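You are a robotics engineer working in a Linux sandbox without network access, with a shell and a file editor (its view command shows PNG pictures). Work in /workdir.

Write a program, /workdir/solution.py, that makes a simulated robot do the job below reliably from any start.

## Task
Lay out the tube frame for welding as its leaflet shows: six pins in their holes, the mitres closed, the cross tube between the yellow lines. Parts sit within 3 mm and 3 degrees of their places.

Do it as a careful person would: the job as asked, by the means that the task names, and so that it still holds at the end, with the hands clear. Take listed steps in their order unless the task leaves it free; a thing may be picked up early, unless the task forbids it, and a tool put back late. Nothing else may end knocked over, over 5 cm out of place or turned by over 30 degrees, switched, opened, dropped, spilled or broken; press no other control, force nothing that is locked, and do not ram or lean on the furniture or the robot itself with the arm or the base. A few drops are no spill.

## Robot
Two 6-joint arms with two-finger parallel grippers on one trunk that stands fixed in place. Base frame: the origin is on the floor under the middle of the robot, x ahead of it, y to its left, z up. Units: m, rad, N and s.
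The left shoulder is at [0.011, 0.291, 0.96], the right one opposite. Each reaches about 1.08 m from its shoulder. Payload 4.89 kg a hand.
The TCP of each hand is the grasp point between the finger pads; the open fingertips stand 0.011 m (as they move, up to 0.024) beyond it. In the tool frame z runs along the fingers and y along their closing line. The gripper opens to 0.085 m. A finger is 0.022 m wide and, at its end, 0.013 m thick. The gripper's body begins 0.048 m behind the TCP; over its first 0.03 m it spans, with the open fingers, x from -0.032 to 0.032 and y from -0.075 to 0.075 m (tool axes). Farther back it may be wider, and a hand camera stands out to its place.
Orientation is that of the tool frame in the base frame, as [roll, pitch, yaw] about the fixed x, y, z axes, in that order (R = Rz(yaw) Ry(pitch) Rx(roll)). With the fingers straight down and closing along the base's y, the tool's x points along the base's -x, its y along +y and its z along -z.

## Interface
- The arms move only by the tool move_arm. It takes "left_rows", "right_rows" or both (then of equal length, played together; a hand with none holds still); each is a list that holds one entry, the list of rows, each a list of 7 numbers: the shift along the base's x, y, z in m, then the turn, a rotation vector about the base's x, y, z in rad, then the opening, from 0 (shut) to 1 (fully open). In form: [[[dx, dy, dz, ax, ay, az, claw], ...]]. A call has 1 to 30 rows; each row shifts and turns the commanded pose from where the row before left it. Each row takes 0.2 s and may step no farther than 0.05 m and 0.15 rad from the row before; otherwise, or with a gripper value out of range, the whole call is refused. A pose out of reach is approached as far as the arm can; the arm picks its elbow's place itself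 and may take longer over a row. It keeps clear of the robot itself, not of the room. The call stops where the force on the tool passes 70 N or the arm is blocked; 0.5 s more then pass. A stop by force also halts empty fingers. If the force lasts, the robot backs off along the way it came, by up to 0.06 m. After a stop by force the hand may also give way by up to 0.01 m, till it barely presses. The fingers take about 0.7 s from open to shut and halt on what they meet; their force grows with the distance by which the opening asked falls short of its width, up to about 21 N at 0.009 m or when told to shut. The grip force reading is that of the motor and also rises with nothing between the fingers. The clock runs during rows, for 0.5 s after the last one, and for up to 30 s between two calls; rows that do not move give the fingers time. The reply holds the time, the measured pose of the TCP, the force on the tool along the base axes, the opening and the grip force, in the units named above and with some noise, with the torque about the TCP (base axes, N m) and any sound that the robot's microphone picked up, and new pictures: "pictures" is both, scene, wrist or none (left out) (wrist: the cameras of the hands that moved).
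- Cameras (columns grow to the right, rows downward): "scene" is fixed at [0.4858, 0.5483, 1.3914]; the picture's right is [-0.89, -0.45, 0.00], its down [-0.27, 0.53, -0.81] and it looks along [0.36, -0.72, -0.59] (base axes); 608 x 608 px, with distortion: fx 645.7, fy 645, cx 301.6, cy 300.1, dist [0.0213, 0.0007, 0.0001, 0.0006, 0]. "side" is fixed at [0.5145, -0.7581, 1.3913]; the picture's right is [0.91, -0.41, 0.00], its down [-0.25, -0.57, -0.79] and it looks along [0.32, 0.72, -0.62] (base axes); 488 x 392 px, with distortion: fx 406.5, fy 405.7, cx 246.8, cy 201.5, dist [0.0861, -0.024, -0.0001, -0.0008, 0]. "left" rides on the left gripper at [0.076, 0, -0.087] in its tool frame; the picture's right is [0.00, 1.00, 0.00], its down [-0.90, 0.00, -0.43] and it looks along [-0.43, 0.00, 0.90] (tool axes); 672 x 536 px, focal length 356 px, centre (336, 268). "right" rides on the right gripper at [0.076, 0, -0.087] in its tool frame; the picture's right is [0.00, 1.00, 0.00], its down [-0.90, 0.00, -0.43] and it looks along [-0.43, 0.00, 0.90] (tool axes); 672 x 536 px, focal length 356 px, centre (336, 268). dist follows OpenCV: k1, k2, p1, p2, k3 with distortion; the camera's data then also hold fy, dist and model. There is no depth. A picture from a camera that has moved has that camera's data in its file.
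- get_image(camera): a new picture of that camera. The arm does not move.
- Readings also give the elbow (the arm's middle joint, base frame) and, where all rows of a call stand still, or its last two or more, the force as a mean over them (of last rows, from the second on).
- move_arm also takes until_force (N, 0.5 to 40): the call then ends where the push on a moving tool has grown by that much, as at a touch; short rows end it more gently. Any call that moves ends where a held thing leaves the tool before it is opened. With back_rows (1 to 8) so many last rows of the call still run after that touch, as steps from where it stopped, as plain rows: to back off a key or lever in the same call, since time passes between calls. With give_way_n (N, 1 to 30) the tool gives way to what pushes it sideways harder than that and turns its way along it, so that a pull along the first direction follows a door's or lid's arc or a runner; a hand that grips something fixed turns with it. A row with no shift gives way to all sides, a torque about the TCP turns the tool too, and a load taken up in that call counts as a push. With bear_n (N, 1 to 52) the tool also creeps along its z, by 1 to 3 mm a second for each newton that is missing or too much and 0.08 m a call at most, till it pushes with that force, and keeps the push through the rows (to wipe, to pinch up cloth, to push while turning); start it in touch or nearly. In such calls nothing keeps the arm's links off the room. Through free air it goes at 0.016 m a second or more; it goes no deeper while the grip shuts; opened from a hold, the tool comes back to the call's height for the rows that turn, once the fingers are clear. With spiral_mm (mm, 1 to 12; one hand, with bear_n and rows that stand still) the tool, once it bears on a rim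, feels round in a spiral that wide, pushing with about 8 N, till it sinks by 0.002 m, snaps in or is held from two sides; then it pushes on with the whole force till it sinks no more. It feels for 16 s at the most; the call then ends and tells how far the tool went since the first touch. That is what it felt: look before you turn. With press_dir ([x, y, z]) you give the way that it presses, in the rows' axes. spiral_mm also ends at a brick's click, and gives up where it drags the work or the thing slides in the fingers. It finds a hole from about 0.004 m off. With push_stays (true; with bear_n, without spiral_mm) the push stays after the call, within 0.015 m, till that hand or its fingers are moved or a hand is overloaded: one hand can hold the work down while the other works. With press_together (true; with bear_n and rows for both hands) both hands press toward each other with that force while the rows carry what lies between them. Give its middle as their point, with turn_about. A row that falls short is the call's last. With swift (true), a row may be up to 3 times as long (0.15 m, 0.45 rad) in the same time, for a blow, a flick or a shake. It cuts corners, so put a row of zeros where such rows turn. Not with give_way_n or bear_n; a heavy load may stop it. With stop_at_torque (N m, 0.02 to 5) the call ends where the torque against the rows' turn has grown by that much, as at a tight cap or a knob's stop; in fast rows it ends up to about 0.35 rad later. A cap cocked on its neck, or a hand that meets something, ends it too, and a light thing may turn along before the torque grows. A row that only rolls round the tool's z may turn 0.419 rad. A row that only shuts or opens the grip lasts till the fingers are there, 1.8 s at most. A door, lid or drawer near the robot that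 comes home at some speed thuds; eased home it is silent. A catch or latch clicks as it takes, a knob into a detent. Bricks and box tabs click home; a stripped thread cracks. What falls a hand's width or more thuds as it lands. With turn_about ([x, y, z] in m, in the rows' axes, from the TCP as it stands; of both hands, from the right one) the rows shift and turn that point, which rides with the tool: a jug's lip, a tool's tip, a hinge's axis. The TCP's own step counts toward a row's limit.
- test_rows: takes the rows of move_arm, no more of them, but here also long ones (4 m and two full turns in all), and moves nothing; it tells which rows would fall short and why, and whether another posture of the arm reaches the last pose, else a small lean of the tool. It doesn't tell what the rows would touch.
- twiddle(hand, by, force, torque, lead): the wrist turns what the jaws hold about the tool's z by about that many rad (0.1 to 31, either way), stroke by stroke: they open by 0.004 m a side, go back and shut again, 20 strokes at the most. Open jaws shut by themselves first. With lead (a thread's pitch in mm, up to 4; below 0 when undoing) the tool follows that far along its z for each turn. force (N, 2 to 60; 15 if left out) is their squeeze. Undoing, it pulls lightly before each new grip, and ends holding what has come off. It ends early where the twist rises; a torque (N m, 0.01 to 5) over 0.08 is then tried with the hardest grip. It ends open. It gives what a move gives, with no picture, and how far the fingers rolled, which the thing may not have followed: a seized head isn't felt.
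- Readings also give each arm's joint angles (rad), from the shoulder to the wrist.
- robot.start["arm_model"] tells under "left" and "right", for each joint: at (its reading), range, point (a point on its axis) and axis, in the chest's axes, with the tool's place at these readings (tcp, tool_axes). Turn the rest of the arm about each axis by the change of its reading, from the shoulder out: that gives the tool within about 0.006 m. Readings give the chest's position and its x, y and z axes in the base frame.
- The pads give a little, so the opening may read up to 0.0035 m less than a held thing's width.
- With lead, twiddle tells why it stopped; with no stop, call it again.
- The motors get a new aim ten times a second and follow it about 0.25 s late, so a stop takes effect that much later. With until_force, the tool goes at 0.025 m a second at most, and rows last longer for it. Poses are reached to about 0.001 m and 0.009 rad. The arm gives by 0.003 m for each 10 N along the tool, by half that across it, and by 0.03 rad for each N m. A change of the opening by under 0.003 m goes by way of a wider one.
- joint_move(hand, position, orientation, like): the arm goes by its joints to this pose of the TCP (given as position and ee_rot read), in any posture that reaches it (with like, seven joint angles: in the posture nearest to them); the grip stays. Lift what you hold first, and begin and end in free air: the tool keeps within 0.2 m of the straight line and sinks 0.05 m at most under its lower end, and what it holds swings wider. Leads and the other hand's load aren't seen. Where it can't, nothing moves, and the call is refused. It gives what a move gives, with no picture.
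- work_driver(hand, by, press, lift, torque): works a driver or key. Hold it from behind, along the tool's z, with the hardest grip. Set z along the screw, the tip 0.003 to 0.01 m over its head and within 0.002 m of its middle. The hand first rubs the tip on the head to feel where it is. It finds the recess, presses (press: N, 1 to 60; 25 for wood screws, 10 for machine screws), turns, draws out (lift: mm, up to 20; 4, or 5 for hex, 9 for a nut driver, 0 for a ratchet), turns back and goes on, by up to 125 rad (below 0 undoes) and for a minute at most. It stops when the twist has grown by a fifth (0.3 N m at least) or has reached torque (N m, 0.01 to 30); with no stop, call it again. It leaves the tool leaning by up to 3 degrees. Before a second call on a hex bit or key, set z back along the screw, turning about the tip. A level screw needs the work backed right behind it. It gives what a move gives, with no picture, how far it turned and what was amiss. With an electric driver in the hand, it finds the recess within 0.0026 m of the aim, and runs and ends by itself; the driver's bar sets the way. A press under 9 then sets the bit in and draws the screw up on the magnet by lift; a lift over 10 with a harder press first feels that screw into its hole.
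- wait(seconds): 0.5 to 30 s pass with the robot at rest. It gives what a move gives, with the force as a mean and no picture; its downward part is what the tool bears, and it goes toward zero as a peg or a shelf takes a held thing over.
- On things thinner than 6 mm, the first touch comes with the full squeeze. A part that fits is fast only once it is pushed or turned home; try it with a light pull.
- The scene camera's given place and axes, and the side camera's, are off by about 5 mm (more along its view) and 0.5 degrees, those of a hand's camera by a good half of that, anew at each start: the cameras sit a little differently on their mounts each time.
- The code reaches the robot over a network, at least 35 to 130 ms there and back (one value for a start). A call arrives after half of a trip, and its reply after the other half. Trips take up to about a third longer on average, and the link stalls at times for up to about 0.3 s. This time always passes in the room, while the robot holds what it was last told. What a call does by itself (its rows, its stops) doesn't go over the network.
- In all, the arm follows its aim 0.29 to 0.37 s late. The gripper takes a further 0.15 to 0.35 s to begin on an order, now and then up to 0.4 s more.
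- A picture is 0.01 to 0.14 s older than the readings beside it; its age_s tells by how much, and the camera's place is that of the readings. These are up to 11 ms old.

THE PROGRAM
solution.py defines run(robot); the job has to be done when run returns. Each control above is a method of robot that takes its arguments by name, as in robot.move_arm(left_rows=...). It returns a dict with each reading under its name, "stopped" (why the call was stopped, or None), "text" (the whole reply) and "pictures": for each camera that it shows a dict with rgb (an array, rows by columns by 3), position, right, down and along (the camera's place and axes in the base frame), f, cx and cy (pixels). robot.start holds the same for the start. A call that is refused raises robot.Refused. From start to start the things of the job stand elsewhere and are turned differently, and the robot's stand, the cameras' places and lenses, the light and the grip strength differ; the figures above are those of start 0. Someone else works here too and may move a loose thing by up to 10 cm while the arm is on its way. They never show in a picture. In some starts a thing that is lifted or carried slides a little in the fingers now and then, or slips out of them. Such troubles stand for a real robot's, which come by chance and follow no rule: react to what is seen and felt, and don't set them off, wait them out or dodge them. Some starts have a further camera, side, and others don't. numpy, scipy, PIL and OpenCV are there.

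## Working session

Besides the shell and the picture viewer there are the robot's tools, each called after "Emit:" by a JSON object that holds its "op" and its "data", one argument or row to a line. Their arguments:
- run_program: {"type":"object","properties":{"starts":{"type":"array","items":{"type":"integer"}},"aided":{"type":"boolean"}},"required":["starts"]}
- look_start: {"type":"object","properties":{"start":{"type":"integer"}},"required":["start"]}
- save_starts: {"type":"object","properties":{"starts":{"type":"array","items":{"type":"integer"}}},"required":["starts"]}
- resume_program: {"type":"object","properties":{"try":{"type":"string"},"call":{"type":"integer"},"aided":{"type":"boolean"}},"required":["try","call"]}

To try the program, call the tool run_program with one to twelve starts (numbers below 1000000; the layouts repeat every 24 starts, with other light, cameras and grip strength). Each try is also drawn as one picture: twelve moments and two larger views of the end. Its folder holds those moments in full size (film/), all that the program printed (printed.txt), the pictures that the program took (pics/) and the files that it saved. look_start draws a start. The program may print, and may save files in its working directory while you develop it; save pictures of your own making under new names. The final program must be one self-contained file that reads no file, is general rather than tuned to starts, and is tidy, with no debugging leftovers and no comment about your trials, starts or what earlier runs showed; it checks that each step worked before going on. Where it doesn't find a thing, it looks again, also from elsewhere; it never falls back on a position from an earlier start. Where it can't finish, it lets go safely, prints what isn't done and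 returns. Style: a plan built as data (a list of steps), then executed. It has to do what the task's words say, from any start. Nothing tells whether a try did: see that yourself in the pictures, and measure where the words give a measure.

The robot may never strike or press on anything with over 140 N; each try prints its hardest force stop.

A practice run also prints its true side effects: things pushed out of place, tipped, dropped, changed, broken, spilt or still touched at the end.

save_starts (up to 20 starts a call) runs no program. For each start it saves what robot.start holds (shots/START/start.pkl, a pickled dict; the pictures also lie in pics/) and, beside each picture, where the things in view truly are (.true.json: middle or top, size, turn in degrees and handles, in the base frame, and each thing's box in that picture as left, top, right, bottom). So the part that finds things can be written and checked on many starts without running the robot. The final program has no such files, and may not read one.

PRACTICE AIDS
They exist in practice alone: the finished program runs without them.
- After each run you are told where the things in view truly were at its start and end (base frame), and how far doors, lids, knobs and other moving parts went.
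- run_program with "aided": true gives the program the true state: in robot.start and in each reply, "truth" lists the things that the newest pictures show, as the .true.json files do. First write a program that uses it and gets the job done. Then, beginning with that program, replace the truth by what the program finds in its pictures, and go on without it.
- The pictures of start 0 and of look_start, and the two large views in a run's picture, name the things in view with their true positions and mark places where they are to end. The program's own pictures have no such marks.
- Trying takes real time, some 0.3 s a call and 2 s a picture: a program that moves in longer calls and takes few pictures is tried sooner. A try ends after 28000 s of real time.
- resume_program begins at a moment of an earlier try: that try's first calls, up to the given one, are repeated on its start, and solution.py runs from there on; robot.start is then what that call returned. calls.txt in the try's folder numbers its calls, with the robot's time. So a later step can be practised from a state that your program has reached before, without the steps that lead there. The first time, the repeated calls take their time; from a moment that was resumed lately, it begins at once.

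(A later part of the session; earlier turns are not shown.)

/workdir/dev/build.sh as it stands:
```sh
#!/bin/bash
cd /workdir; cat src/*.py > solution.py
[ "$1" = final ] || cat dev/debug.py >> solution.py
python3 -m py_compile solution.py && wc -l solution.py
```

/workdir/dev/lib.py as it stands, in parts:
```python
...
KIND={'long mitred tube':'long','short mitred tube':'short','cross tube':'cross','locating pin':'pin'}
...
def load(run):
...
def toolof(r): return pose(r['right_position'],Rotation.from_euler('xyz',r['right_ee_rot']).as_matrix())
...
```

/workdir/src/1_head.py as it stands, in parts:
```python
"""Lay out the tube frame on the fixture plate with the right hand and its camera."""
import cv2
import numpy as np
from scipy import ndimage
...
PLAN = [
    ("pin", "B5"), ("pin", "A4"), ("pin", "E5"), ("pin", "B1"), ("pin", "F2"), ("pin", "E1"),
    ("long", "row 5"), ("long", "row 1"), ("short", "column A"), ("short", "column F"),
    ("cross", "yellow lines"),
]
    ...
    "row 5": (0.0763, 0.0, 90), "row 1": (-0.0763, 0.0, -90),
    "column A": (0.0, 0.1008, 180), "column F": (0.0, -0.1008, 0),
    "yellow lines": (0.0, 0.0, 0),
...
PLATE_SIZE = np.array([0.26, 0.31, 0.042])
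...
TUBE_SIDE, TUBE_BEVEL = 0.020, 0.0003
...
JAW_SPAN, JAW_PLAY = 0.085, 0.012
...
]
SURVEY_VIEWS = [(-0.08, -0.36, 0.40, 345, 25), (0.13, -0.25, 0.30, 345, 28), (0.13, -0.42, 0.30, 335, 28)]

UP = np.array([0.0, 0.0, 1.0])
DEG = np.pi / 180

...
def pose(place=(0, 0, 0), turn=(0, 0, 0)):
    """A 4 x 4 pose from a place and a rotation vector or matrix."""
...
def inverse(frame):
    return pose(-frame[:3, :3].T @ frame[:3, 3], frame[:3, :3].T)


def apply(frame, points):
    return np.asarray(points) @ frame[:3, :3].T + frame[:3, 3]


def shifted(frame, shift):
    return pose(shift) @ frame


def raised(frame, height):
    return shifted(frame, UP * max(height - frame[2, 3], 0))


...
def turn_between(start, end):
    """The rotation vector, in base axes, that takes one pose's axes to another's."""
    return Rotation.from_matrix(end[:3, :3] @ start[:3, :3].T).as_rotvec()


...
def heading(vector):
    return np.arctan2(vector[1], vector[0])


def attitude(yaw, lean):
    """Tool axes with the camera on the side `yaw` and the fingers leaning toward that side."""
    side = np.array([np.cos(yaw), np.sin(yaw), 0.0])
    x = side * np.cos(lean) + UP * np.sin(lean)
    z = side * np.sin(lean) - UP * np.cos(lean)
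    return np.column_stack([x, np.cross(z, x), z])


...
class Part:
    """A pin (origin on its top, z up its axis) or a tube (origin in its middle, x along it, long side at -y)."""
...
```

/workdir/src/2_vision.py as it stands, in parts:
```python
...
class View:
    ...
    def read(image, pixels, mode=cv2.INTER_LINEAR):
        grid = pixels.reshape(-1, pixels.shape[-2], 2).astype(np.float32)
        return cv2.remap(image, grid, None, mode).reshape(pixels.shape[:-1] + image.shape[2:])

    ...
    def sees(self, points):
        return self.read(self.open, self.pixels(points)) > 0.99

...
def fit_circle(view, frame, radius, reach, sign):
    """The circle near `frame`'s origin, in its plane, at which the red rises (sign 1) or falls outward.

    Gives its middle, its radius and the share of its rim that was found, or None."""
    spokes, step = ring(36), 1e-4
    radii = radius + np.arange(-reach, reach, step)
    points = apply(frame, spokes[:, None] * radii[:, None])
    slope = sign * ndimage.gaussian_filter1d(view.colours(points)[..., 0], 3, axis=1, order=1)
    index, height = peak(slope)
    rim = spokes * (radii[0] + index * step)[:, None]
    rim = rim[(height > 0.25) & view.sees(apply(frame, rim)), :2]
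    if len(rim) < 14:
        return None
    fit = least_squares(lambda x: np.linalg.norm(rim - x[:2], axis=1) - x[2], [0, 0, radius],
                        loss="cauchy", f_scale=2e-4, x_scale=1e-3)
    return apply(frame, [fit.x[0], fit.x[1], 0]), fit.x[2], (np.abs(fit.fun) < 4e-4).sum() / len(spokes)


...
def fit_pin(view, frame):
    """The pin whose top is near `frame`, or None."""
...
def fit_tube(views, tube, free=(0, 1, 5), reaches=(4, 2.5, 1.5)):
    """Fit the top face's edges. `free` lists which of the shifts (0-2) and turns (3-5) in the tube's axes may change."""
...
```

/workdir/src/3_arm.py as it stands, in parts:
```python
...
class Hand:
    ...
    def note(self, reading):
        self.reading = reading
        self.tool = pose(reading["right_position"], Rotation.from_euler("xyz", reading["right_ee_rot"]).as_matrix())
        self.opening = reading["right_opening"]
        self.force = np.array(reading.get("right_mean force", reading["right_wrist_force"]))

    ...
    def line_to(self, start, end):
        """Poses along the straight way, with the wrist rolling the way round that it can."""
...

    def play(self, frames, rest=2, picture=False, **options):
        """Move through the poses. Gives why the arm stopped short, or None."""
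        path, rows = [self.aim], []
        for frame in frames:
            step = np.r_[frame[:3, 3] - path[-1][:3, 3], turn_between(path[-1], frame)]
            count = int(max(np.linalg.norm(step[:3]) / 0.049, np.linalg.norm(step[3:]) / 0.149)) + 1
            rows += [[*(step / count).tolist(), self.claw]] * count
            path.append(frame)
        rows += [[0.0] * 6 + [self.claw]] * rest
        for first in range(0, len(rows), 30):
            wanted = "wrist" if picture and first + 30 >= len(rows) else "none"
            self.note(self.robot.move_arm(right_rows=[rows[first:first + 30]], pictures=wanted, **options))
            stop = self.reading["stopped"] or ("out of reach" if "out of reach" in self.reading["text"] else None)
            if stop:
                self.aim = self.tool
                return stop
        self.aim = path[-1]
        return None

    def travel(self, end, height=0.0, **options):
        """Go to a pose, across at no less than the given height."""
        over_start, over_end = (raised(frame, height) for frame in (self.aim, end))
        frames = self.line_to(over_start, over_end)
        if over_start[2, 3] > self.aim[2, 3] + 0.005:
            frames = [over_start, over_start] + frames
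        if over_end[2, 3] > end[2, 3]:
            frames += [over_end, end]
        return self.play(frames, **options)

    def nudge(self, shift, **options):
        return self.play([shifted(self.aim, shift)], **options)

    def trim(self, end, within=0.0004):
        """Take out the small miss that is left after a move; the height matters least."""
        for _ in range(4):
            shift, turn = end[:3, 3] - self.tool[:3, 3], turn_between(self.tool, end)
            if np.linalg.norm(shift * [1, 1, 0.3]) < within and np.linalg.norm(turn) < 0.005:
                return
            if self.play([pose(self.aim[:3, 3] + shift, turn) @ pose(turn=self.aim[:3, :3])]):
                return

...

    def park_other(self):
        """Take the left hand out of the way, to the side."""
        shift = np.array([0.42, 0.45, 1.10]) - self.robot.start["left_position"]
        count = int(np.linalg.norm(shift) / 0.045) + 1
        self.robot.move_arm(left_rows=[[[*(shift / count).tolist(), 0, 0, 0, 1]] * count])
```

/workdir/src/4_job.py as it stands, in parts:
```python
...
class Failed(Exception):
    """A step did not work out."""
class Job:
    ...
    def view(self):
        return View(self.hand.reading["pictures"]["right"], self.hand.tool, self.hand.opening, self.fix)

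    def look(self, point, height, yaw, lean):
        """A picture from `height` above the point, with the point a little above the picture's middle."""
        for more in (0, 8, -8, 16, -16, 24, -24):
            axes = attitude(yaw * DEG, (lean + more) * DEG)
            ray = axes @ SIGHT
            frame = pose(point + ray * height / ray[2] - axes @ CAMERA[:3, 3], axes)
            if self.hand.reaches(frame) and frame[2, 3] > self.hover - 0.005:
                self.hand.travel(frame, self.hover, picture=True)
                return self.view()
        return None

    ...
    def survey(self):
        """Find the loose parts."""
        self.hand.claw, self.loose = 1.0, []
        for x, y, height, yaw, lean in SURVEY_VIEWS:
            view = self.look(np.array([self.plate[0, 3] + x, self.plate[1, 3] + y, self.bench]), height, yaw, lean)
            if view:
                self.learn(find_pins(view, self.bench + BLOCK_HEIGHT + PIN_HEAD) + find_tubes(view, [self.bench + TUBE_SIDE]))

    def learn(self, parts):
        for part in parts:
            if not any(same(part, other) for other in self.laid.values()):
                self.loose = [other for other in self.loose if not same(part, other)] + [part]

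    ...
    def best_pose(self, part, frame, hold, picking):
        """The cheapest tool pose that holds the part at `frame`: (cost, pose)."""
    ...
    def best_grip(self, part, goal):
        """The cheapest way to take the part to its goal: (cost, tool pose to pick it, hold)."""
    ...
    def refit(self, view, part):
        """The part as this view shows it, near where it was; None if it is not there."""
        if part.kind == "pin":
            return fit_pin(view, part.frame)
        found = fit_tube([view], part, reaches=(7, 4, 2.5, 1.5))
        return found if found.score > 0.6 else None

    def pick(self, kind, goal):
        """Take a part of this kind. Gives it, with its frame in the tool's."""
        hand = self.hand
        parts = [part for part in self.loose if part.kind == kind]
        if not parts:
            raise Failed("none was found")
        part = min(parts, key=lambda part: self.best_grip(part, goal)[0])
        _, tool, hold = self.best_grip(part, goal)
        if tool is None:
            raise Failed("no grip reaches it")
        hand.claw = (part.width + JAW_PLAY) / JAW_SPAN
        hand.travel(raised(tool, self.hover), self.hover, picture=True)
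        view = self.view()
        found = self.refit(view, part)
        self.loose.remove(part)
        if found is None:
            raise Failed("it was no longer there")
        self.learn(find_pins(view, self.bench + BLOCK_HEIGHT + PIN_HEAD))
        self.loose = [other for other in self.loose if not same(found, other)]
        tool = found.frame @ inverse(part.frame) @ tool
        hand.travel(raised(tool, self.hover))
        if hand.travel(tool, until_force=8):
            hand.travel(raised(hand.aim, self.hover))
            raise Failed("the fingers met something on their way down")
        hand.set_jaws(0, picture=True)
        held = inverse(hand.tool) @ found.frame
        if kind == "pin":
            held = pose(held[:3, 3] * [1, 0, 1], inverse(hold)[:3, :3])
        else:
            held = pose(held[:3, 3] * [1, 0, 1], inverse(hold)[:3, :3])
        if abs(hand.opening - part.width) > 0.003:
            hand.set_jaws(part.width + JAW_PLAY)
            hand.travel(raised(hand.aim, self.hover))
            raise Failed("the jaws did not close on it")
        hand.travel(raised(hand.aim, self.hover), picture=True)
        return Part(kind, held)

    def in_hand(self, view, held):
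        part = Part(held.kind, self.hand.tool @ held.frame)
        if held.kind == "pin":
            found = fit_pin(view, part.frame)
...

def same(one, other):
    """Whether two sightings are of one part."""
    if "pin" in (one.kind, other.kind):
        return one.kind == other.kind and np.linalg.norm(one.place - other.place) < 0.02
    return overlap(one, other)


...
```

View /workdir/dev/a.png

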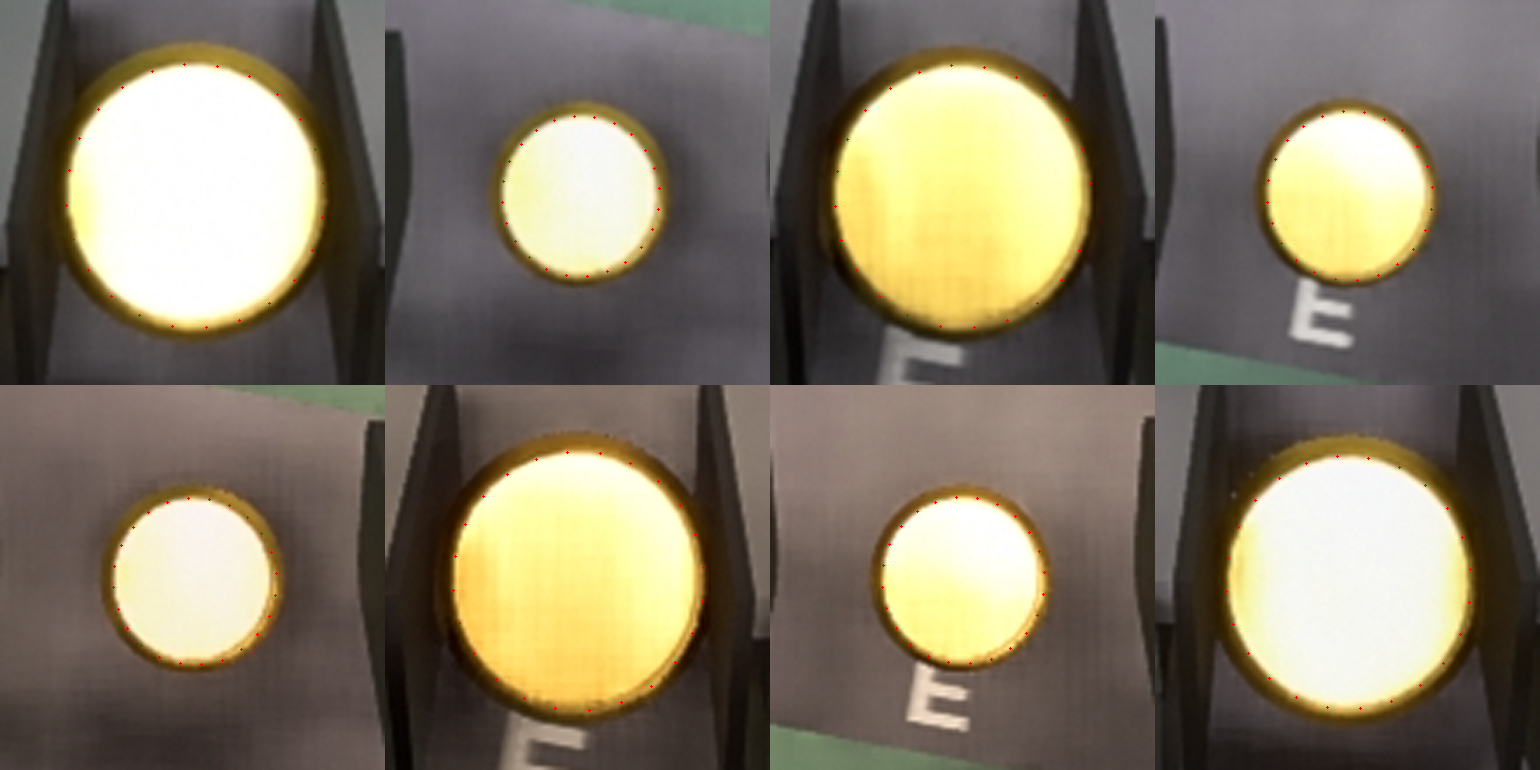

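```bash
cd /workdir; python3 - <<'E'
s=open('/workdir/src/3_arm.py').read()
a=s.index('    def play(self'); b=s.index('    def park_other')
s=s[:a]+'''    def play(self, frames, rest=2, picture=False, **options):
        """Move through the poses. Gives why the arm stopped short, or None."""
        path, rows = [self.aim], []
        for frame in frames:
            step = np.r_[frame[:3, 3] - path[-1][:3, 3], turn_between(path[-1], frame)]
            count = int(max(np.linalg.norm(step[:3]) / 0.049, np.linalg.norm(step[3:]) / 0.149)) + 1
            rows += [[*(step / count).tolist(), self.claw]] * count
            path.append(frame)
        rows += [[0.0] * 6 + [self.claw]] * rest
        for first in range(0, len(rows), 30):
            wanted = "wrist" if picture and first + 30 >= len(rows) else "none"
            self.note(self.robot.move_arm(right_rows=[rows[first:first + 30]], pictures=wanted, **options))
            stop = self.reading["stopped"] or ("out of reach" if "out of reach" in self.reading["text"] else None)
            if stop:
                self.aim = self.tool
                return stop
        self.aim = path[-1]
        return None

    def travel(self, end, height=0.0, **options):
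        """Go to a pose through free air, across at no less than the given height."""
        over_start, over_end = (raised(frame, height) for frame in (self.aim, end))
        frames = self.line_to(over_start, over_end)
        if over_start[2, 3] > self.aim[2, 3] + 0.005:
            frames = [over_start, over_start] + frames
        if over_end[2, 3] > end[2, 3]:
            frames += [over_end, end]
        stop = self.play(frames, **options)
        self.aim = pose(0.7 * self.aim[:3, 3] + 0.3 * self.tool[:3, 3], 0.3 * turn_between(self.aim, self.tool)) \\
            @ pose(turn=self.aim[:3, :3])
        return stop

    def feel_to(self, end, force, **options):
        """Go straight to a pose, or as far as a touch of this force. Gives whether it touched."""
        start, way = self.aim, end[:3, 3] - self.aim[:3, 3]
        stop = self.play([end], until_force=force, **options)
        if stop and "as much as was asked" in stop:
            share = np.clip((self.tool[:3, 3] - start[:3, 3]) @ way / (way @ way + 1e-12), 0, 1)
            self.aim = pose(start[:3, 3] + share * way, share * turn_between(start, end)) @ pose(turn=start[:3, :3])
        return stop is not None

    def set_jaws(self, width, **options):
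        self.claw = min(width / JAW_SPAN, 1.0)
        self.play([], rest=5, **options)

'''+s[b:]
open('/workdir/src/3_arm.py','w').write(s)

s=open('/workdir/src/2_vision.py').read()
s=s.replace('''    rim = rim[(height > 0.25) & view.sees(apply(frame, rim)), :2]
''','''    seen = view.sees(apply(frame, rim))
    rim = rim[(height > 0.25) & seen, :2]
''').replace("(np.abs(fit.fun) < 4e-4).sum() / len(spokes)","(np.abs(fit.fun) < 4e-4).sum() / max(seen.sum(), 28)")
open('/workdir/src/2_vision.py','w').write(s)

s=open('/workdir/src/1_head.py').read()
a=s.index('SURVEY_VIEWS'); b=s.index('\n',a)
s=s[:a]+'''SURVEY_VIEWS = [
    (-0.09, -0.36, 0.47, 342, 25), (0.13, -0.25, 0.30, 345, 28), (0.13, -0.42, 0.30, 335, 28),
    (-0.09, -0.10, 0.47, 350, 25), (0.0, -0.30, 0.45, 180, 0),
]'''+s[b:]
s=s.replace('''    "column A": (0.0, 0.1008, 180), "column F": (0.0, -0.1008, 0),''','''    "column A": (0.0, 0.1003, 180), "column F": (0.0, -0.1003, 0),''')
open('/workdir/src/1_head.py','w').write(s)

s=open('/workdir/src/4_job.py').read()
a=s.index('    def pick(self'); b=s.index('def same(')
s=s[:a]+'''    def pick(self, kind, goal):
        """Take a part of this kind. Gives it, with its frame in the tool's."""
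        hand = self.hand
        parts = [part for part in self.loose if part.kind == kind]
        if not parts:
            raise Failed("none was found")
        part = min(parts, key=lambda part: self.best_grip(part, goal)[0])
        _, tool, hold = self.best_grip(part, goal)
        if tool is None:
            raise Failed("no grip reaches it")
        self.loose.remove(part)
        grip = inverse(part.frame) @ tool
        hand.claw = (part.width + JAW_PLAY) / JAW_SPAN
        for height in (self.hover, tool[2, 3] + 0.035):
            hand.travel(raised(part.frame @ grip, height), height, picture=True)
            part = self.refit(self.view(), part)
            if part is None:
                hand.travel(raised(hand.aim, self.hover))
                raise Failed("it was no longer there")
        if hand.feel_to(part.frame @ grip, 8):
            hand.travel(raised(hand.aim, self.hover))
            raise Failed("the fingers met something on their way down")
        hand.set_jaws(0, picture=True)
        if abs(hand.opening - part.width) > 0.003:
            hand.set_jaws(part.width + JAW_PLAY)
            hand.travel(raised(hand.aim, self.hover))
            raise Failed("the jaws did not close on it")
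        held = pose((inverse(hand.tool) @ part.frame)[:3, 3] * [1, 0, 1], inverse(hold)[:3, :3])
        held = self.in_hand(Part(kind, held), (0, 1, 5))
        hand.travel(raised(hand.aim, self.hover), picture=True)
        return held

    def in_hand(self, held, free):
        """The held part as the newest picture shows it, with its frame in the tool's."""
        if self.hand.opening < held.width - 0.004:
            raise Failed("it left the fingers")
        part = Part(held.kind, self.hand.tool @ held.frame)
        if held.kind == "pin":
            found = fit_pin(self.view(), part.frame) or part
        else:
            found = fit_tube([self.view()], part, free, reaches=(12, 7, 4, 2.5, 1.5))
        return Part(held.kind, inverse(self.hand.tool) @ found.frame, found.score)

    def put(self, held, target):
        hand, goal = self.hand, self.plate @ self.goal(target)
        _, tool = self.best_pose(held, goal, inverse(held.frame), False)
        goal = tool @ held.frame
        hand.travel(shifted(tool, UP * 0.042), self.hover, picture=True)
        entry = {"long": 0.002, "short": -0.0007}.get(held.kind, 0.0)
        for attempt in range(5):
            held = self.in_hand(held, (0, 1, 2, 4, 5))
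            tool = goal @ pose((0, entry, 0)) @ inverse(held.frame)
            hand.travel(raised(tool, hand.aim[2, 3]))
            hand.feel_to(shifted(tool, -UP * 0.006), 10 if held.kind == "pin" else 4, picture=True)
            if hand.tool[2, 3] < tool[2, 3] + 0.004:
                break
            hand.travel(shifted(hand.aim, UP * 0.005), picture=True)
        if held.kind != "pin":
            resting = hand.tool @ held.frame
            resting = pose((*resting[:2, 3], goal[2, 3]), UP * heading(resting[:, 0]))
            held = self.in_hand(Part(held.kind, inverse(hand.tool) @ resting), (0, 1, 5))
            for attempt in range(7):
                miss = inverse(goal) @ hand.tool @ held.frame
                if np.abs(miss[:2, 3]).max() < 0.0004 + 0.0001 * attempt and abs(heading(miss[:, 0])) < 0.005:
                    break
                tool = goal @ inverse(held.frame)
                if np.linalg.norm((tool - hand.aim)[:2, 3]) < 0.001:
                    hand.play([shifted(tool, UP * 0.0015), tool])
                else:
                    hand.play([tool])
        hand.set_jaws(held.width + JAW_PLAY)
        hand.travel(raised(hand.aim, self.hover), picture=True)
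        found = self.refit(self.view(), Part(held.kind, goal))
        self.laid[target] = found or Part(held.kind, goal)

    def lay(self, kind, target):
        for _ in range(2):
            try:
                self.put(self.pick(kind, self.plate @ self.goal(target)), target)
                return
            except Failed as why:
                print(f"{kind} for {target}: {why}")
                self.survey()


'''+s[b:]
s=s.replace('''        for more in (0, 8, -8, 16, -16, 24, -24):
            axes = attitude(yaw * DEG, (lean + more) * DEG)''','''        for more, turn in itertools.product((0, 8, -8, 16, -16, 24, -24), (0, -12)):
            axes = attitude((yaw + turn) * DEG, (lean + more) * DEG)''')
s=s.replace('''[self.bench + TUBE_SIDE]))
''','''[self.bench + TUBE_SIDE]))
            kinds = [part.kind for part in self.loose + list(self.laid.values())]
            if all(kinds.count(kind) >= sum(kind == other for other, _ in PLAN) for kind, _ in PLAN):
                return
''')
s=s.replace('''            if not any(same(part, other) for other in self.laid.values()):''','''            if (np.abs(apply(inverse(self.plate), part.place))[:2] > PLATE_SIZE[:2] / 2).any():''')
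open('/workdir/src/4_job.py','w').write(s)
s=open('/workdir/src/1_head.py').read()
s=s.replace("import cv2\n","import itertools\n\nimport cv2\n")
open('/workdir/src/1_head.py','w').write(s)
E
dev/build.sh
```

```text
876 solution.py
```

Emit:
{"op": "run_program", "data": {
  "starts": [1,2,3,4,5,6,7,8],
  "aided": true
}}

```text
start 1: the program ran to its end; ended at 368 s after 147 calls; force stops 0; side effects: none; picture: runs/010_start1/film.png
truly, at the start (base frame, m): locating pin middle [0.916, -0.255, 0.77], turned -87.0 degrees; locating pin middle [0.919, -0.309, 0.77], turned -87.0 degrees; locating pin middle [0.922, -0.363, 0.77], turned -87.0 degrees; locating pin middle [0.925, -0.417, 0.77], turned -87.0 degrees; locating pin middle [0.928, -0.471, 0.77], turned -87.0 degrees; locating pin middle [0.931, -0.524, 0.77], turned -87.0 degrees; long mitred tube middle [0.726, -0.223, 0.75], turned -175.0 degrees; short mitred tube middle [0.708, -0.299, 0.75], turned 168.0 degrees; short mitred tube middle [0.745, -0.422, 0.75], turned -3.0 degrees; long mitred tube middle [0.756, -0.516, 0.75], turned -167.0 degrees; cross tube middle [0.77, -0.372, 0.75], turned -1.0 degrees; new roll middle [0.766, 0.305, 0.758], turned -90.0 degrees
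truly, at the end (base frame, m): locating pin middle [0.886, 0.06, 0.786], turned -68.0 degrees; locating pin middle [0.836, 0.11, 0.786], turned -68.0 degrees; locating pin middle [0.686, -0.09, 0.786], turned -67.0 degrees; locating pin middle [0.736, -0.14, 0.786], turned -66.0 degrees; locating pin middle [0.686, 0.06, 0.786], turned -47.0 degrees; locating pin middle [0.886, -0.09, 0.786], turned -57.0 degrees; long mitred tube middle [0.709, -0.014, 0.792], turned -90.0 degrees; short mitred tube middle [0.785, -0.116, 0.792], turned 0.0 degrees; short mitred tube middle [0.786, 0.086, 0.792], turned 180.0 degrees; long mitred tube middle [0.862, -0.015, 0.792], turned 90.0 degrees; cross tube middle [0.784, -0.016, 0.792], turned 180.0 degrees; new roll middle [0.766, 0.305, 0.758], turned -90.0 degrees; roll board middle [0.801, 0.305, 0.75], turned -90.0 degrees; new roll middle [0.846, 0.305, 0.758], turned -90.0 degrees; leaflet middle [1.115, -0.195, 0.873], turned -94.0 degrees

start 2: the program ran to its end; ended at 389 s after 153 calls; force stops 0; side effects: none; picture: runs/010_start2/film.png
truly, at the start (base frame, m): locating pin middle [0.904, -0.154, 0.77], turned -82.0 degrees; locating pin middle [0.911, -0.208, 0.77], turned -82.0 degrees; locating pin middle [0.919, -0.261, 0.77], turned -82.0 degrees; locating pin middle [0.926, -0.315, 0.77], turned -82.0 degrees; locating pin middle [0.933, -0.368, 0.77], turned -82.0 degrees; locating pin middle [0.941, -0.422, 0.77], turned -82.0 degrees; long mitred tube middle [0.752, -0.149, 0.75], turned 168.0 degrees; short mitred tube middle [0.718, -0.215, 0.75], turned -180.0 degrees; short mitred tube middle [0.714, -0.34, 0.75], turned -3.0 degrees; long mitred tube middle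 [0.736, -0.41, 0.75], turned 13.0 degrees; cross tube middle [0.736, -0.283, 0.75], turned -12.0 degrees
truly, at the end (base frame, m): locating pin middle [0.886, 0.16, 0.786], turned -63.0 degrees; locating pin middle [0.836, 0.21, 0.786], turned -52.0 degrees; locating pin middle [0.886, 0.01, 0.786], turned -63.0 degrees; locating pin middle [0.686, 0.16, 0.786], turned -53.0 degrees; locating pin middle [0.686, 0.01, 0.786], turned -52.0 degrees; locating pin middle [0.736, -0.04, 0.786], turned -52.0 degrees; long mitred tube middle [0.862, 0.084, 0.792], turned 90.0 degrees; short mitred tube middle [0.785, -0.016, 0.792], turned 0.0 degrees; short mitred tube middle [0.786, 0.185, 0.792], turned 180.0 degrees; long mitred tube middle [0.709, 0.085, 0.792], turned -90.0 degrees; cross tube middle [0.785, 0.086, 0.792], turned 0.0 degrees; new roll middle [0.766, 0.405, 0.758], turned -90.0 degrees; roll board middle [0.801, 0.405, 0.75], turned -90.0 degrees; new roll middle [0.846, 0.405, 0.758], turned -90.0 degrees
cross for yellow lines: it was no longer there

start 3: the program ran to its end; ended at 464 s after 175 calls; force stops 0; side effects: none; picture: runs/010_start3/film.png
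truly, at the start (base frame, m): locating pin middle [0.953, -0.119, 0.77], turned -89.0 degrees; locating pin middle [0.954, -0.173, 0.77], turned -89.0 degrees; locating pin middle [0.955, -0.227, 0.77], turned -89.0 degrees; locating pin middle [0.957, -0.281, 0.77], turned -89.0 degrees; locating pin middle [0.958, -0.335, 0.77], turned -89.0 degrees; locating pin middle [0.959, -0.389, 0.77], turned -89.0 degrees; long mitred tube middle [0.729, -0.123, 0.75], turned -176.0 degrees; short mitred tube middle [0.763, -0.203, 0.75], turned -178.0 degrees; short mitred tube middle [0.745, -0.333, 0.75], turned 2.0 degrees; long mitred tube middle [0.778, -0.379, 0.75], turned -4.0 degrees; cross tube middle [0.813, -0.27, 0.75], turned 169.0 degrees; new roll middle [0.766, 0.405, 0.758], turned -90.0 degrees
truly, at the end (base frame, m): locating pin middle [0.886, 0.16, 0.786], turned -74.0 degrees; locating pin middle [0.836, 0.21, 0.786], turned -60.0 degrees; locating pin middle [0.686, 0.16, 0.786], turned -58.0 degrees; locating pin middle [0.886, 0.01, 0.786], turned -72.0 degrees; locating pin middle [0.686, 0.01, 0.786], turned -56.0 degrees; locating pin middle [0.736, -0.04, 0.786], turned -58.0 degrees; long mitred tube middle [0.708, 0.086, 0.792], turned -90.0 degrees; short mitred tube middle [0.785, -0.016, 0.792], turned 0.0 degrees; short mitred tube middle [0.787, 0.185, 0.792], turned 180.0 degrees; long mitred tube middle [0.863, 0.085, 0.792], turned 90.0 degrees; cross tube middle [0.787, 0.089, 0.792], turned -180.0 degrees; new roll middle [0.766, 0.405, 0.758], turned -90.0 degrees; roll board middle [0.801, 0.405, 0.75], turned -90.0 degrees; new roll middle [0.846, 0.405, 0.758], turned -90.0 degrees

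start 4: the program ran to its end; ended at 402 s after 145 calls; force stops 0; side effects: none; picture: runs/010_start4/film.png
truly, at the start (base frame, m): locating pin middle [0.938, -0.154, 0.77], turned -85.0 degrees; locating pin middle [0.942, -0.208, 0.77], turned -85.0 degrees; locating pin middle [0.947, -0.262, 0.77], turned -85.0 degrees; locating pin middle [0.951, -0.315, 0.77], turned -85.0 degrees; locating pin middle [0.956, -0.369, 0.77], turned -85.0 degrees; locating pin middle [0.96, -0.423, 0.77], turned -85.0 degrees; long mitred tube middle [0.716, -0.145, 0.75], turned -174.0 degrees; short mitred tube middle [0.715, -0.204, 0.75], turned 172.0 degrees; short mitred tube middle [0.81, -0.358, 0.75], turned 22.0 degrees; long mitred tube middle [0.73, -0.437, 0.75], turned 1.0 degrees; cross tube middle [0.679, -0.268, 0.75], turned 4.0 degrees; new roll middle [0.766, 0.405, 0.758], turned -90.0 degrees
truly, at the end (base frame, m): locating pin middle [0.886, 0.16, 0.786], turned -66.0 degrees; locating pin middle [0.836, 0.21, 0.786], turned -55.0 degrees; locating pin middle [0.886, 0.01, 0.786], turned -66.0 degrees; locating pin middle [0.686, 0.16, 0.786], turned -55.0 degrees; locating pin middle [0.686, 0.01, 0.786], turned -56.0 degrees; locating pin middle [0.736, -0.04, 0.786], turned -56.0 degrees; long mitred tube middle [0.862, 0.085, 0.792], turned 90.0 degrees; short mitred tube middle [0.785, -0.017, 0.792], turned 0.0 degrees; short mitred tube middle [0.786, 0.185, 0.792], turned 180.0 degrees; long mitred tube middle [0.709, 0.085, 0.792], turned -90.0 degrees; cross tube middle [0.785, 0.085, 0.792], turned 180.0 degrees; new roll middle [0.766, 0.405, 0.758], turned -90.0 degrees; roll board middle [0.801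, 0.405, 0.75], turned -90.0 degrees; new roll middle [0.846, 0.405, 0.758], turned -90.0 degrees; leaflet middle [1.121, 0.056, 0.873], turned -92.0 degrees

start 5: the program ran to its end; ended at 390 s after 166 calls; force stops 0; side effects: none; picture: runs/010_start5/film.png
truly, at the start (base frame, m): locating pin middle [0.958, -0.104, 0.77], turned -92.0 degrees; locating pin middle [0.955, -0.158, 0.77], turned -92.0 degrees; locating pin middle [0.953, -0.212, 0.77], turned -92.0 degrees; locating pin middle [0.951, -0.266, 0.77], turned -92.0 degrees; locating pin middle [0.949, -0.32, 0.77], turned -92.0 degrees; locating pin middle [0.946, -0.374, 0.77], turned -92.0 degrees; long mitred tube middle [0.751, -0.151, 0.75], turned -173.0 degrees; short mitred tube middle [0.78, -0.215, 0.75], turned 179.0 degrees; short mitred tube middle [0.799, -0.316, 0.75], turned 4.0 degrees; long mitred tube middle [0.72, -0.399, 0.75], turned 8.0 degrees; cross tube middle [0.752, -0.272, 0.75], turned -1.0 degrees
truly, at the end (base frame, m): locating pin middle [0.886, 0.16, 0.786], turned -73.0 degrees; locating pin middle [0.836, 0.21, 0.786], turned -62.0 degrees; locating pin middle [0.686, 0.01, 0.786], turned -72.0 degrees; locating pin middle [0.886, 0.01, 0.786], turned -73.0 degrees; locating pin middle [0.686, 0.16, 0.786], turned -63.0 degrees; locating pin middle [0.736, -0.04, 0.786], turned -62.0 degrees; long mitred tube middle [0.863, 0.085, 0.792], turned 90.0 degrees; short mitred tube middle [0.772, -0.014, 0.804], turned 3.0 degrees; short mitred tube middle [0.786, 0.185, 0.792], turned -180.0 degrees; long mitred tube middle [0.71, 0.084, 0.792], turned -89.0 degrees; cross tube middle [0.786, 0.085, 0.792], turned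 -180.0 degrees; new roll middle [0.766, 0.405, 0.758], turned -90.0 degrees; roll board middle [0.801, 0.405, 0.75], turned -90.0 degrees; new roll middle [0.846, 0.405, 0.758], turned -90.0 degrees

start 6: the program ran to its end; ended at 388 s after 153 calls; force stops 0; side effects: none; picture: runs/010_start6/film.png
truly, at the start (base frame, m): locating pin middle [0.973, -0.079, 0.77], turned -101.0 degrees; locating pin middle [0.962, -0.132, 0.77], turned -101.0 degrees; locating pin middle [0.951, -0.185, 0.77], turned -101.0 degrees; locating pin middle [0.941, -0.238, 0.77], turned -101.0 degrees; locating pin middle [0.93, -0.291, 0.77], turned -101.0 degrees; locating pin middle [0.92, -0.344, 0.77], turned -101.0 degrees; long mitred tube middle [0.757, -0.129, 0.75], turned -174.0 degrees; short mitred tube middle [0.739, -0.192, 0.75], turned 172.0 degrees; short mitred tube middle [0.764, -0.326, 0.75], turned -1.0 degrees; long mitred tube middle [0.72, -0.372, 0.75], turned -2.0 degrees; cross tube middle [0.781, -0.251, 0.75], turned 8.0 degrees
truly, at the end (base frame, m): locating pin middle [0.886, 0.01, 0.786], turned -91.0 degrees; locating pin middle [0.686, 0.16, 0.786], turned -82.0 degrees; locating pin middle [0.836, 0.21, 0.786], turned -72.0 degrees; locating pin middle [0.886, 0.16, 0.786], turned -71.0 degrees; locating pin middle [0.686, 0.01, 0.786], turned -71.0 degrees; locating pin middle [0.736, -0.04, 0.786], turned -81.0 degrees; long mitred tube middle [0.862, 0.085, 0.792], turned 90.0 degrees; short mitred tube middle [0.786, 0.186, 0.792], turned -180.0 degrees; short mitred tube middle [0.785, -0.015, 0.792], turned 0.0 degrees; long mitred tube middle [0.709, 0.085, 0.792], turned -90.0 degrees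; cross tube middle [0.786, 0.084, 0.792], turned -180.0 degrees; new roll middle [0.766, 0.405, 0.758], turned -90.0 degrees; roll board middle [0.801, 0.405, 0.75], turned -90.0 degrees; new roll middle [0.846, 0.405, 0.758], turned -90.0 degrees; leaflet middle [1.122, 0.056, 0.873], turned -89.0 degrees; black pin block middle [0.946, -0.212, 0.753], turned -101.0 degrees
short for column A: it was no longer there

start 7: the program ran to its end; ended at 409 s after 171 calls; force stops 0; side effects: none; picture: runs/010_start7/film.png
truly, at the start (base frame, m): locating pin middle [0.94, -0.175, 0.77], turned -92.0 degrees; locating pin middle [0.938, -0.229, 0.77], turned -92.0 degrees; locating pin middle [0.936, -0.283, 0.77], turned -92.0 degrees; locating pin middle [0.934, -0.337, 0.77], turned -92.0 degrees; locating pin middle [0.931, -0.391, 0.77], turned -92.0 degrees; locating pin middle [0.929, -0.445, 0.77], turned -92.0 degrees; long mitred tube middle [0.748, -0.169, 0.75], turned 168.0 degrees; short mitred tube middle [0.775, -0.242, 0.75], turned 178.0 degrees; short mitred tube middle [0.724, -0.363, 0.75], turned 3.0 degrees; long mitred tube middle [0.773, -0.433, 0.75], turned -6.0 degrees; cross tube middle [0.76, -0.299, 0.75], turned -13.0 degrees
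truly, at the end (base frame, m): locating pin middle [0.886, 0.11, 0.786], turned -72.0 degrees; locating pin middle [0.836, 0.16, 0.786], turned -62.0 degrees; locating pin middle [0.886, -0.04, 0.786], turned -83.0 degrees; locating pin middle [0.686, 0.11, 0.786], turned -62.0 degrees; locating pin middle [0.736, -0.09, 0.786], turned -72.0 degrees; locating pin middle [0.686, -0.04, 0.786], turned -61.0 degrees; long mitred tube middle [0.863, 0.035, 0.792], turned 90.0 degrees; short mitred tube middle [0.795, -0.063, 0.804], turned -2.0 degrees; short mitred tube middle [0.782, 0.137, 0.792], turned -180.0 degrees; long mitred tube middle [0.709, 0.032, 0.792], turned -90.0 degrees; cross tube middle [0.785, 0.035, 0.792], turned 0.0 degrees; new roll middle [0.766, 0.355, 0.758], turned -90.0 degrees; roll board middle [0.801, 0.355, 0.75], turned -90.0 degrees; new roll middle [0.846, 0.355, 0.758], turned -90.0 degrees; leaflet middle [1.13, 0.007, 0.873], turned -92.0 degrees
long for row 5: the fingers met something on their way down

start 8: the program ran to its end; ended at 610 s after 175 calls; force stops 0; side effects: none; picture: runs/010_start8/film.png
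truly, at the start (base frame, m): locating pin middle [0.97, -0.141, 0.77], turned -98.0 degrees; locating pin middle [0.962, -0.194, 0.77], turned -98.0 degrees; locating pin middle [0.954, -0.248, 0.77], turned -98.0 degrees; locating pin middle [0.947, -0.301, 0.77], turned -98.0 degrees; locating pin middle [0.939, -0.355, 0.77], turned -98.0 degrees; locating pin middle [0.932, -0.408, 0.77], turned -98.0 degrees; long mitred tube middle [0.77, -0.167, 0.75], turned -178.0 degrees; short mitred tube middle [0.774, -0.12, 0.75], turned 175.0 degrees; short mitred tube middle [0.786, -0.346, 0.75], turned 168.0 degrees; long mitred tube middle [0.72, -0.427, 0.75], turned 6.0 degrees; cross tube middle [0.786, -0.238, 0.75], turned 20.0 degrees; new roll middle [0.766, 0.405, 0.758], turned -90.0 degrees; black pin block middle [0.951, -0.274, 0.753], turned -98.0 degrees
truly, at the end (base frame, m): locating pin middle [0.94, -0.031, 0.753], turned -23.0 degrees; locating pin middle [0.886, 0.16, 0.786], turned -68.0 degrees; locating pin middle [0.736, -0.04, 0.786], turned -79.0 degrees; locating pin middle [0.686, 0.16, 0.786], turned -58.0 degrees; locating pin middle [0.886, 0.01, 0.786], turned -78.0 degrees; locating pin middle [0.836, 0.21, 0.786], turned -137.0 degrees; long mitred tube middle [0.862, 0.085, 0.792], turned 90.0 degrees; short mitred tube middle [0.787, -0.017, 0.792], turned 0.0 degrees; short mitred tube middle [0.785, 0.184, 0.792], turned 180.0 degrees; long mitred tube middle [0.709, 0.084, 0.792], turned -90.0 degrees; cross tube middle [0.786, 0.085, 0.792], turned 180.0 degrees; new roll middle [0.766, 0.405, 0.758], turned -90.0 degrees; roll board middle [0.801, 0.405, 0.75], turned -90.0 degrees; new roll middle [0.846, 0.405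, 0.758], turned -90.0 degrees
pin for A4: it left the fingers
pin for E1: none was found
pin for E1: none was found
```

```bash
cd /workdir; ls runs/010_start5 runs/010_start5/film; cat runs/010_start5/printed.txt | tail -3
cat > dev/slides.py <<'E'
from lib import *
# changes of the held part's pose relative to the tool, from truth
for run in sys.argv[1:]:
    st,L=load(run); ref=None
    for e in L:
        if 'n' not in e or not e['pictures'] or 'truth' not in e: continue
        T=toolof(e)
        if not 0.017<e['right_opening']<0.028: ref=None; continue
        c=[t for t in e['truth'] if t['name'] in KIND and np.linalg.norm(np.array(t['centre'])-T[:3,3])<0.06]
        if not c: continue
        t=min(c,key=lambda t:np.linalg.norm(np.array(t['centre'])-T[:3,3])); p=apply(inverse(T),t['centre'])*1000
        u=np.cross(UP,T[:3,1]); d=(np.array(t['centre'])-T[:3,3])*1000
        if ref is not None and (np.linalg.norm(p-ref[0])>2.0 or abs(t['tilt']-ref[1])>1.5):
            print(run,ref[2],'->',e['n'],e['where'][-2],KIND[t['name']],'tool shift',(p-ref[0]).round(1),'tilt',ref[1],'->',t['tilt'],'t',e['t'])
        ref=(p,t['tilt'],e['n'])
E
python3 dev/slides.py runs/008_start* runs/010_start*
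```

```text
runs/010_start5:
calls.txt
film
film.png
log.pkl
pics
printed.txt
solution.py

runs/010_start5/film:
00_0s.png
01_19s.png
02_55s.png
03_72s.png
04_101s.png
05_119s.png
06_151s.png
07_180s.png
08_236s.png
09_278s.png
10_350s.png
11_390s.png
runs/008_start15 121 -> 123 put:785 long tool shift [0.1 0.7 0.5] tilt 0 -> 11 t 351.1
runs/008_start15 123 -> 129 put:792 long tool shift [ 0.7 -0.8  0.1] tilt 11 -> 0 t 361.1
runs/008_start9 146 -> 152 put:792 cross tool shift [ 0.4  0.4 -0.3] tilt 0 -> 2 t 448.9
runs/010_start3 109 -> 111 put:784 long tool shift [-0.6 -0.5  4.6] tilt 0 -> 22 t 327.3
runs/010_start3 111 -> 113 put:790 long tool shift [-0.   0.5 -0.1] tilt 22 -> 0 t 332.5
runs/010_start4 105 -> 107 put:790 short tool shift [-0.2 -0.5 -0.1] tilt 0 -> 2 t 311.4
runs/010_start4 108 -> 110 put:790 short tool shift [-0.1  0.9 -0.6] tilt 2 -> 0 t 316.6
runs/010_start5 104 -> 106 put:784 short tool shift [-0.4 -1.   2.9] tilt 0 -> 1 t 275.2
runs/010_start5 109 -> 111 put:790 short tool shift [-0.4 -0.4 -0.7] tilt 2 -> 0 t 283.3
runs/010_start5 123 -> 125 put:790 short tool shift [ 0.  -0.3 -0.4] tilt 0 -> 2 t 317.5
runs/010_start5 129 -> 131 put:790 short tool shift [-0.1  0.1 -0.1] tilt 1 -> 4 t 325.5
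runs/010_start5 151 -> 153 put:790 cross tool shift [-0.2 -0.8  0.2] tilt 0 -> 2 t 369.9
runs/010_start6 122 -> 124 put:790 short tool shift [ 0.5  0.2 -1.4] tilt 1 -> 4 t 329.6
runs/010_start6 131 -> 133 put:790 short tool shift [-0.1 -0.6  0.1] tilt 3 -> 0 t 342.9
runs/010_start8 117 -> 118 put:784 short tool shift [-0.1  0.4  1.9] tilt 0 -> 2 t 489.8
runs/010_start8 118 -> 120 put:790 short tool shift [-1.  -0.4  1.3] tilt 2 -> 8 t 493.7
runs/010_start8 121 -> 123 put:790 short tool shift [ 0.6 -0.4  0.3] tilt 7 -> 0 t 498.5
runs/010_start8 156 -> 158 put:790 cross tool shift [-0.1 -0.3 -0. ] tilt 0 -> 9 t 582.2
runs/010_start8 165 -> 167 put:790 cross tool shift [ 0.2 -0.1 -0.2] tilt 8 -> 0 t 595.9
```

```bash
cd /workdir; python3 dev/log.py 010_start5 100 135 | cut -c1-170; python3 dev/log.py 010_start3 158 175 | cut -c1-170
```

```text
100 260s g/pick/travel [801.3 -313.6 876.6] y-176 F[-0.3 -0.4 0.5] o32.4 PIC
   # refit  -> short[798.6 -315.6 749.8]h4.5/t0.0(0.90)  
101 261s g/pick/travel [798.4 -315.8 803.1] y-176 F[0.6 -0.0 -0.7] o32.4 PIC
   # refit  -> short[798.5 -315.7 749.8]h4.5/t0.0(0.88)  
102 264s g/pick/feel_to [800.0 -316.9 768.7] y-176 F[0.0 -0.3 0.3] o32.4
103 266s g/pick/set_jaws [799.9 -316.8 768.8] y-176 F[-0.3 0.1 0.4] o20.0 PIC <short [-1 -0 -19] y4 t0>
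   # in_hand  -> short[-6.3 -0.3 18.0]h-179.8/t156.0(0.82)  
104 268s g/pick/travel [796.5 -316.3 877.8] y-176 F[-0.1 0.2 -0.5] o20.0 PIC <short [-1 0 -19] y4 t0>
   # pick  -> short[-6.3 -0.3 18.0]h-179.8/t156.0(0.82)  
105 274s g/put/travel [783.6 186.5 851.6] y0 F[-0.9 0.8 -1.5] o20.0
106 275s g/put/travel [783.6 186.4 851.6] y0 F[0.5 0.1 -2.1] o20.0 PIC <short [2 1 -22] y-180 t1>
   # in_hand  -> short[-6.8 -0.0 22.4]h179.8/t156.2(0.70)  
107 277s g/put/travel [783.4 187.4 851.7] y-0 F[0.1 -0.0 -1.8] o20.0
108 278s g/put/feel_to [783.2 186.2 834.1] y-0 F[-0.6 -0.4 -1.2] o20.0 STOP stopped in row 1 : touch; the  PIC <short [2 -0 -21] y180 t2>
109 280s g/put/travel [783.5 186.2 839.2] y-0 F[0.1 -0.1 -1.4] o20.0 PIC <short [2 -0 -21] y180 t2>
   # in_hand  -> short[-7.3 -0.1 21.6]h-180.0/t154.4(0.80)  
110 281s g/put/travel [783.4 186.1 839.5] y-0 F[0.3 -0.1 -1.6] o20.0
111 283s g/put/feel_to [783.3 186.7 812.7] y0 F[-0.1 0.2 1.1] o20.0 STOP stopped in row 3 : touch; the  PIC <short [2 0 -21] y-180 t0>
   # in_hand  -> short[-6.9 0.0 19.9]h-180.0/t154.3(0.88)  
112 285s lay/g/put [783.4 186.6 812.8] y0 F[-0.1 -0.1 -1.7] o20.0
113 286s lay/g/put [783.6 186.7 813.4] y0 F[-0.2 0.2 -1.9] o20.0
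114 288s lay/g/put [783.3 185.1 812.9] y0 F[0.1 -0.2 -1.6] o20.0
115 290s g/put/set_jaws [783.3 185.1 812.8] y0 F[0.3 0.2 -0.2] o32.2
116 291s g/put/travel [785.5 184.9 876.0] y0 F[-0.1 -0.3 0.4] o32.2 PIC
   # refit  -> short[786.0 185.3 791.8]h-179.8/t0.0(0.88)  
   # put short[-6.3 -0.3 18.0]h-179.8/t156.0(0.82) column A -> None  
   # lay short column A -> None  
117 298s g/pick/travel [779.9 -215.5 876.9] y180 F[-0.2 -0.3 0.3] o32.2 PIC
   # refit  -> short[780.3 -214.9 749.8]h179.4/t0.0(0.88)  
118 300s g/pick/travel [781.5 -216.4 803.5] y180 F[0.5 -0.2 -0.8] o32.2 PIC
   # refit  -> short[780.2 -214.7 749.8]h179.6/t0.0(0.88)  
119 302s g/pick/feel_to [782.0 -214.3 770.0] y180 F[-0.2 -0.1 -0.1] o32.2
120 304s g/pick/set_jaws [781.9 -214.3 770.1] y180 F[-0.2 -0.0 0.5] o20.2 PIC <short [-2 0 -20] y180 t0>
   # in_hand  -> short[-6.7 -0.2 19.3]h0.1/t156.0(0.80)  
121 306s g/pick/travel [780.4 -212.9 875.6] y180 F[-0.5 -0.1 -1.0] o20.2 PIC <short [-1 -0 -21] y180 t0>
   # pick  -> short[-6.7 -0.2 19.3]h0.1/t156.0(0.80)  
122 313s g/put/travel [784.2 -14.2 855.0] y0 F[0.0 -0.6 -1.4] o20.2
123 314s g/put/travel [784.2 -14.1 854.1] y0 F[0.0 -0.1 -2.0] o20.2 PIC <short [2 0 -20] y0 t0>
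   # in_hand  -> short[-7.1 -0.1 21.7]h0.1/t156.6(0.83)  
124 316s g/put/travel [784.0 -14.9 854.7] y0 F[-0.1 0.1 -1.7] o20.2
125 318s g/put/feel_to [784.6 -15.4 830.7] y0 F[0.1 0.0 -2.2] o20.2 STOP stopped in row 1 : touch; the  PIC <short [1 0 -20] y0 t2>
126 319s g/put/travel [784.0 -16.1 835.4] y0 F[0.0 -0.2 -1.5] o20.2 PIC <short [1 0 -20] y0 t2>
   # in_hand  -> short[-5.9 0.1 20.0]h-0.3/t153.6(0.79)  
127 320s g/put/travel [781.4 -15.8 835.8] y-0 F[0.1 -0.3 -1.6] o20.2
128 321s g/put/feel_to [781.6 -15.9 831.4] y-0 F[0.1 0.3 -2.1] o20.2 STOP stopped in row 1 : touch; the  PIC <short [2 -0 -19] y0 t1>
129 323s g/put/travel [781.7 -15.9 837.1] y-0 F[0.4 0.4 -1.8] o20.2 PIC <short [2 -0 -19] y0 t1>
   # in_hand  -> short[-6.1 0.0 18.6]h-0.2/t151.5(0.76)  
130 324s g/put/travel [781.6 -15.9 837.0] y0 F[0.1 -0.3 -1.7] o20.2
131 326s g/put/feel_to [782.2 -15.9 830.0] y0 F[0.3 -0.9 -1.2] o20.2 STOP stopped in row 1 : touch; the  PIC <short [3 -0 -19] y0 t4>
132 327s g/put/travel [782.5 -15.8 836.2] y0 F[0.0 -0.0 -1.5] o20.2 PIC <short [3 -0 -18] y0 t3>
   # in_hand  -> short[-6.1 0.0 19.3]h-0.3/t147.6(0.72)  
133 328s g/put/travel [779.3 -15.1 835.7] y-0 F[-0.0 -0.0 -1.6] o20.2
134 329s g/put/feel_to [779.8 -15.0 829.8] y-0 F[-0.4 -0.2 -1.6] o20.2 STOP stopped in row 1 : touch; the  PIC <short [4 0 -18] y0 t3>
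135 331s g/put/travel [780.1 -15.2 835.3] y-0 F[-0.2 0.2 -1.8] o20.2 PIC <short [4 0 -18] y0 t3>
   # in_hand  -> short[-6.1 -0.0 19.3]h-0.3/t145.1(0.72)  
158 431s g/pick/travel [810.3 -273.1 876.6] y-10 F[-0.1 -0.8 0.1] o32.3 PIC
   # refit  -> cross[813.2 -270.5 749.4]h169.5/t0.0(0.88)  
159 433s g/pick/travel [813.6 -273.6 806.4] y-10 F[0.0 0.1 -0.5] o32.3 PIC
   # refit  -> cross[813.1 -270.3 749.4]h169.6/t0.0(0.88)  
160 436s g/pick/feel_to [813.0 -272.7 769.6] y-10 F[0.3 -0.2 -0.1] o32.3
161 438s g/pick/set_jaws [812.9 -272.6 769.8] y-10 F[-0.1 0.2 0.3] o20.1 PIC <cross [0 -0 -20] y169 t0>
   # in_hand  -> cross[-8.4 -0.0 18.5]h-179.6/t156.0(0.68)  
162 440s g/pick/travel [810.6 -270.7 877.0] y-10 F[-0.6 -0.1 -1.2] o20.1 PIC <cross [-1 -0 -20] y169 t0>
   # pick  -> cross[-8.4 -0.0 18.5]h-179.6/t156.0(0.68)  
163 443s g/put/travel [786.3 85.9 853.2] y0 F[-0.2 0.1 -1.4] o20.1 PIC <cross [-0 0 -20] y180 t0>
   # in_hand  -> cross[-7.7 0.2 19.5]h179.9/t153.5(0.71)  
164 444s g/put/travel [783.4 86.6 852.8] y0 F[-0.3 -0.1 -1.5] o20.1
165 447s g/put/feel_to [785.0 88.2 811.0] y0 F[0.7 -0.2 4.5] o20.1 STOP stopped in row 3 : touch; the  PIC <cross [0 -0 -19] y-180 t0>
   # in_hand  -> cross[-8.0 0.2 17.9]h179.8/t153.2(0.82)  
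166 449s lay/g/put [786.2 88.9 811.0] y0 F[-0.0 -0.2 -0.7] o20.1
167 450s lay/g/put [786.0 88.0 811.2] y0 F[-0.2 0.0 -0.2] o20.1
168 452s lay/g/put [784.8 88.3 811.1] y0 F[0.8 -0.8 1.1] o20.1
169 454s lay/g/put [785.9 88.8 810.9] y0 F[-0.4 -0.3 0.0] o20.1
170 455s lay/g/put [784.8 88.0 810.8] y0 F[-0.3 -0.0 -0.5] o20.1
171 457s lay/g/put [785.9 88.8 810.8] y0 F[0.1 -0.4 -0.6] o20.1
172 458s lay/g/put [786.0 88.7 810.8] y0 F[-0.1 -0.1 -1.2] o20.1
173 460s g/put/set_jaws [786.0 88.7 810.8] y0 F[-0.1 0.1 0.1] o32.2
174 462s g/put/travel [789.5 87.4 873.5] y0 F[-0.1 -0.0 0.3] o32.2 PIC
   # refit  -> cross[787.0 88.3 791.4]h-179.8/t0.0(0.92)  
   # put cross[-8.4 -0.0 18.5]h-179.6/t156.0(0.68) yellow lines -> None  
   # lay cross yellow lines -> None  
175 464s _run_code/look/travel [733.7 97.0 969.1] y-10 F[-0.7 -0.4 0.4] o32.2 PIC
```

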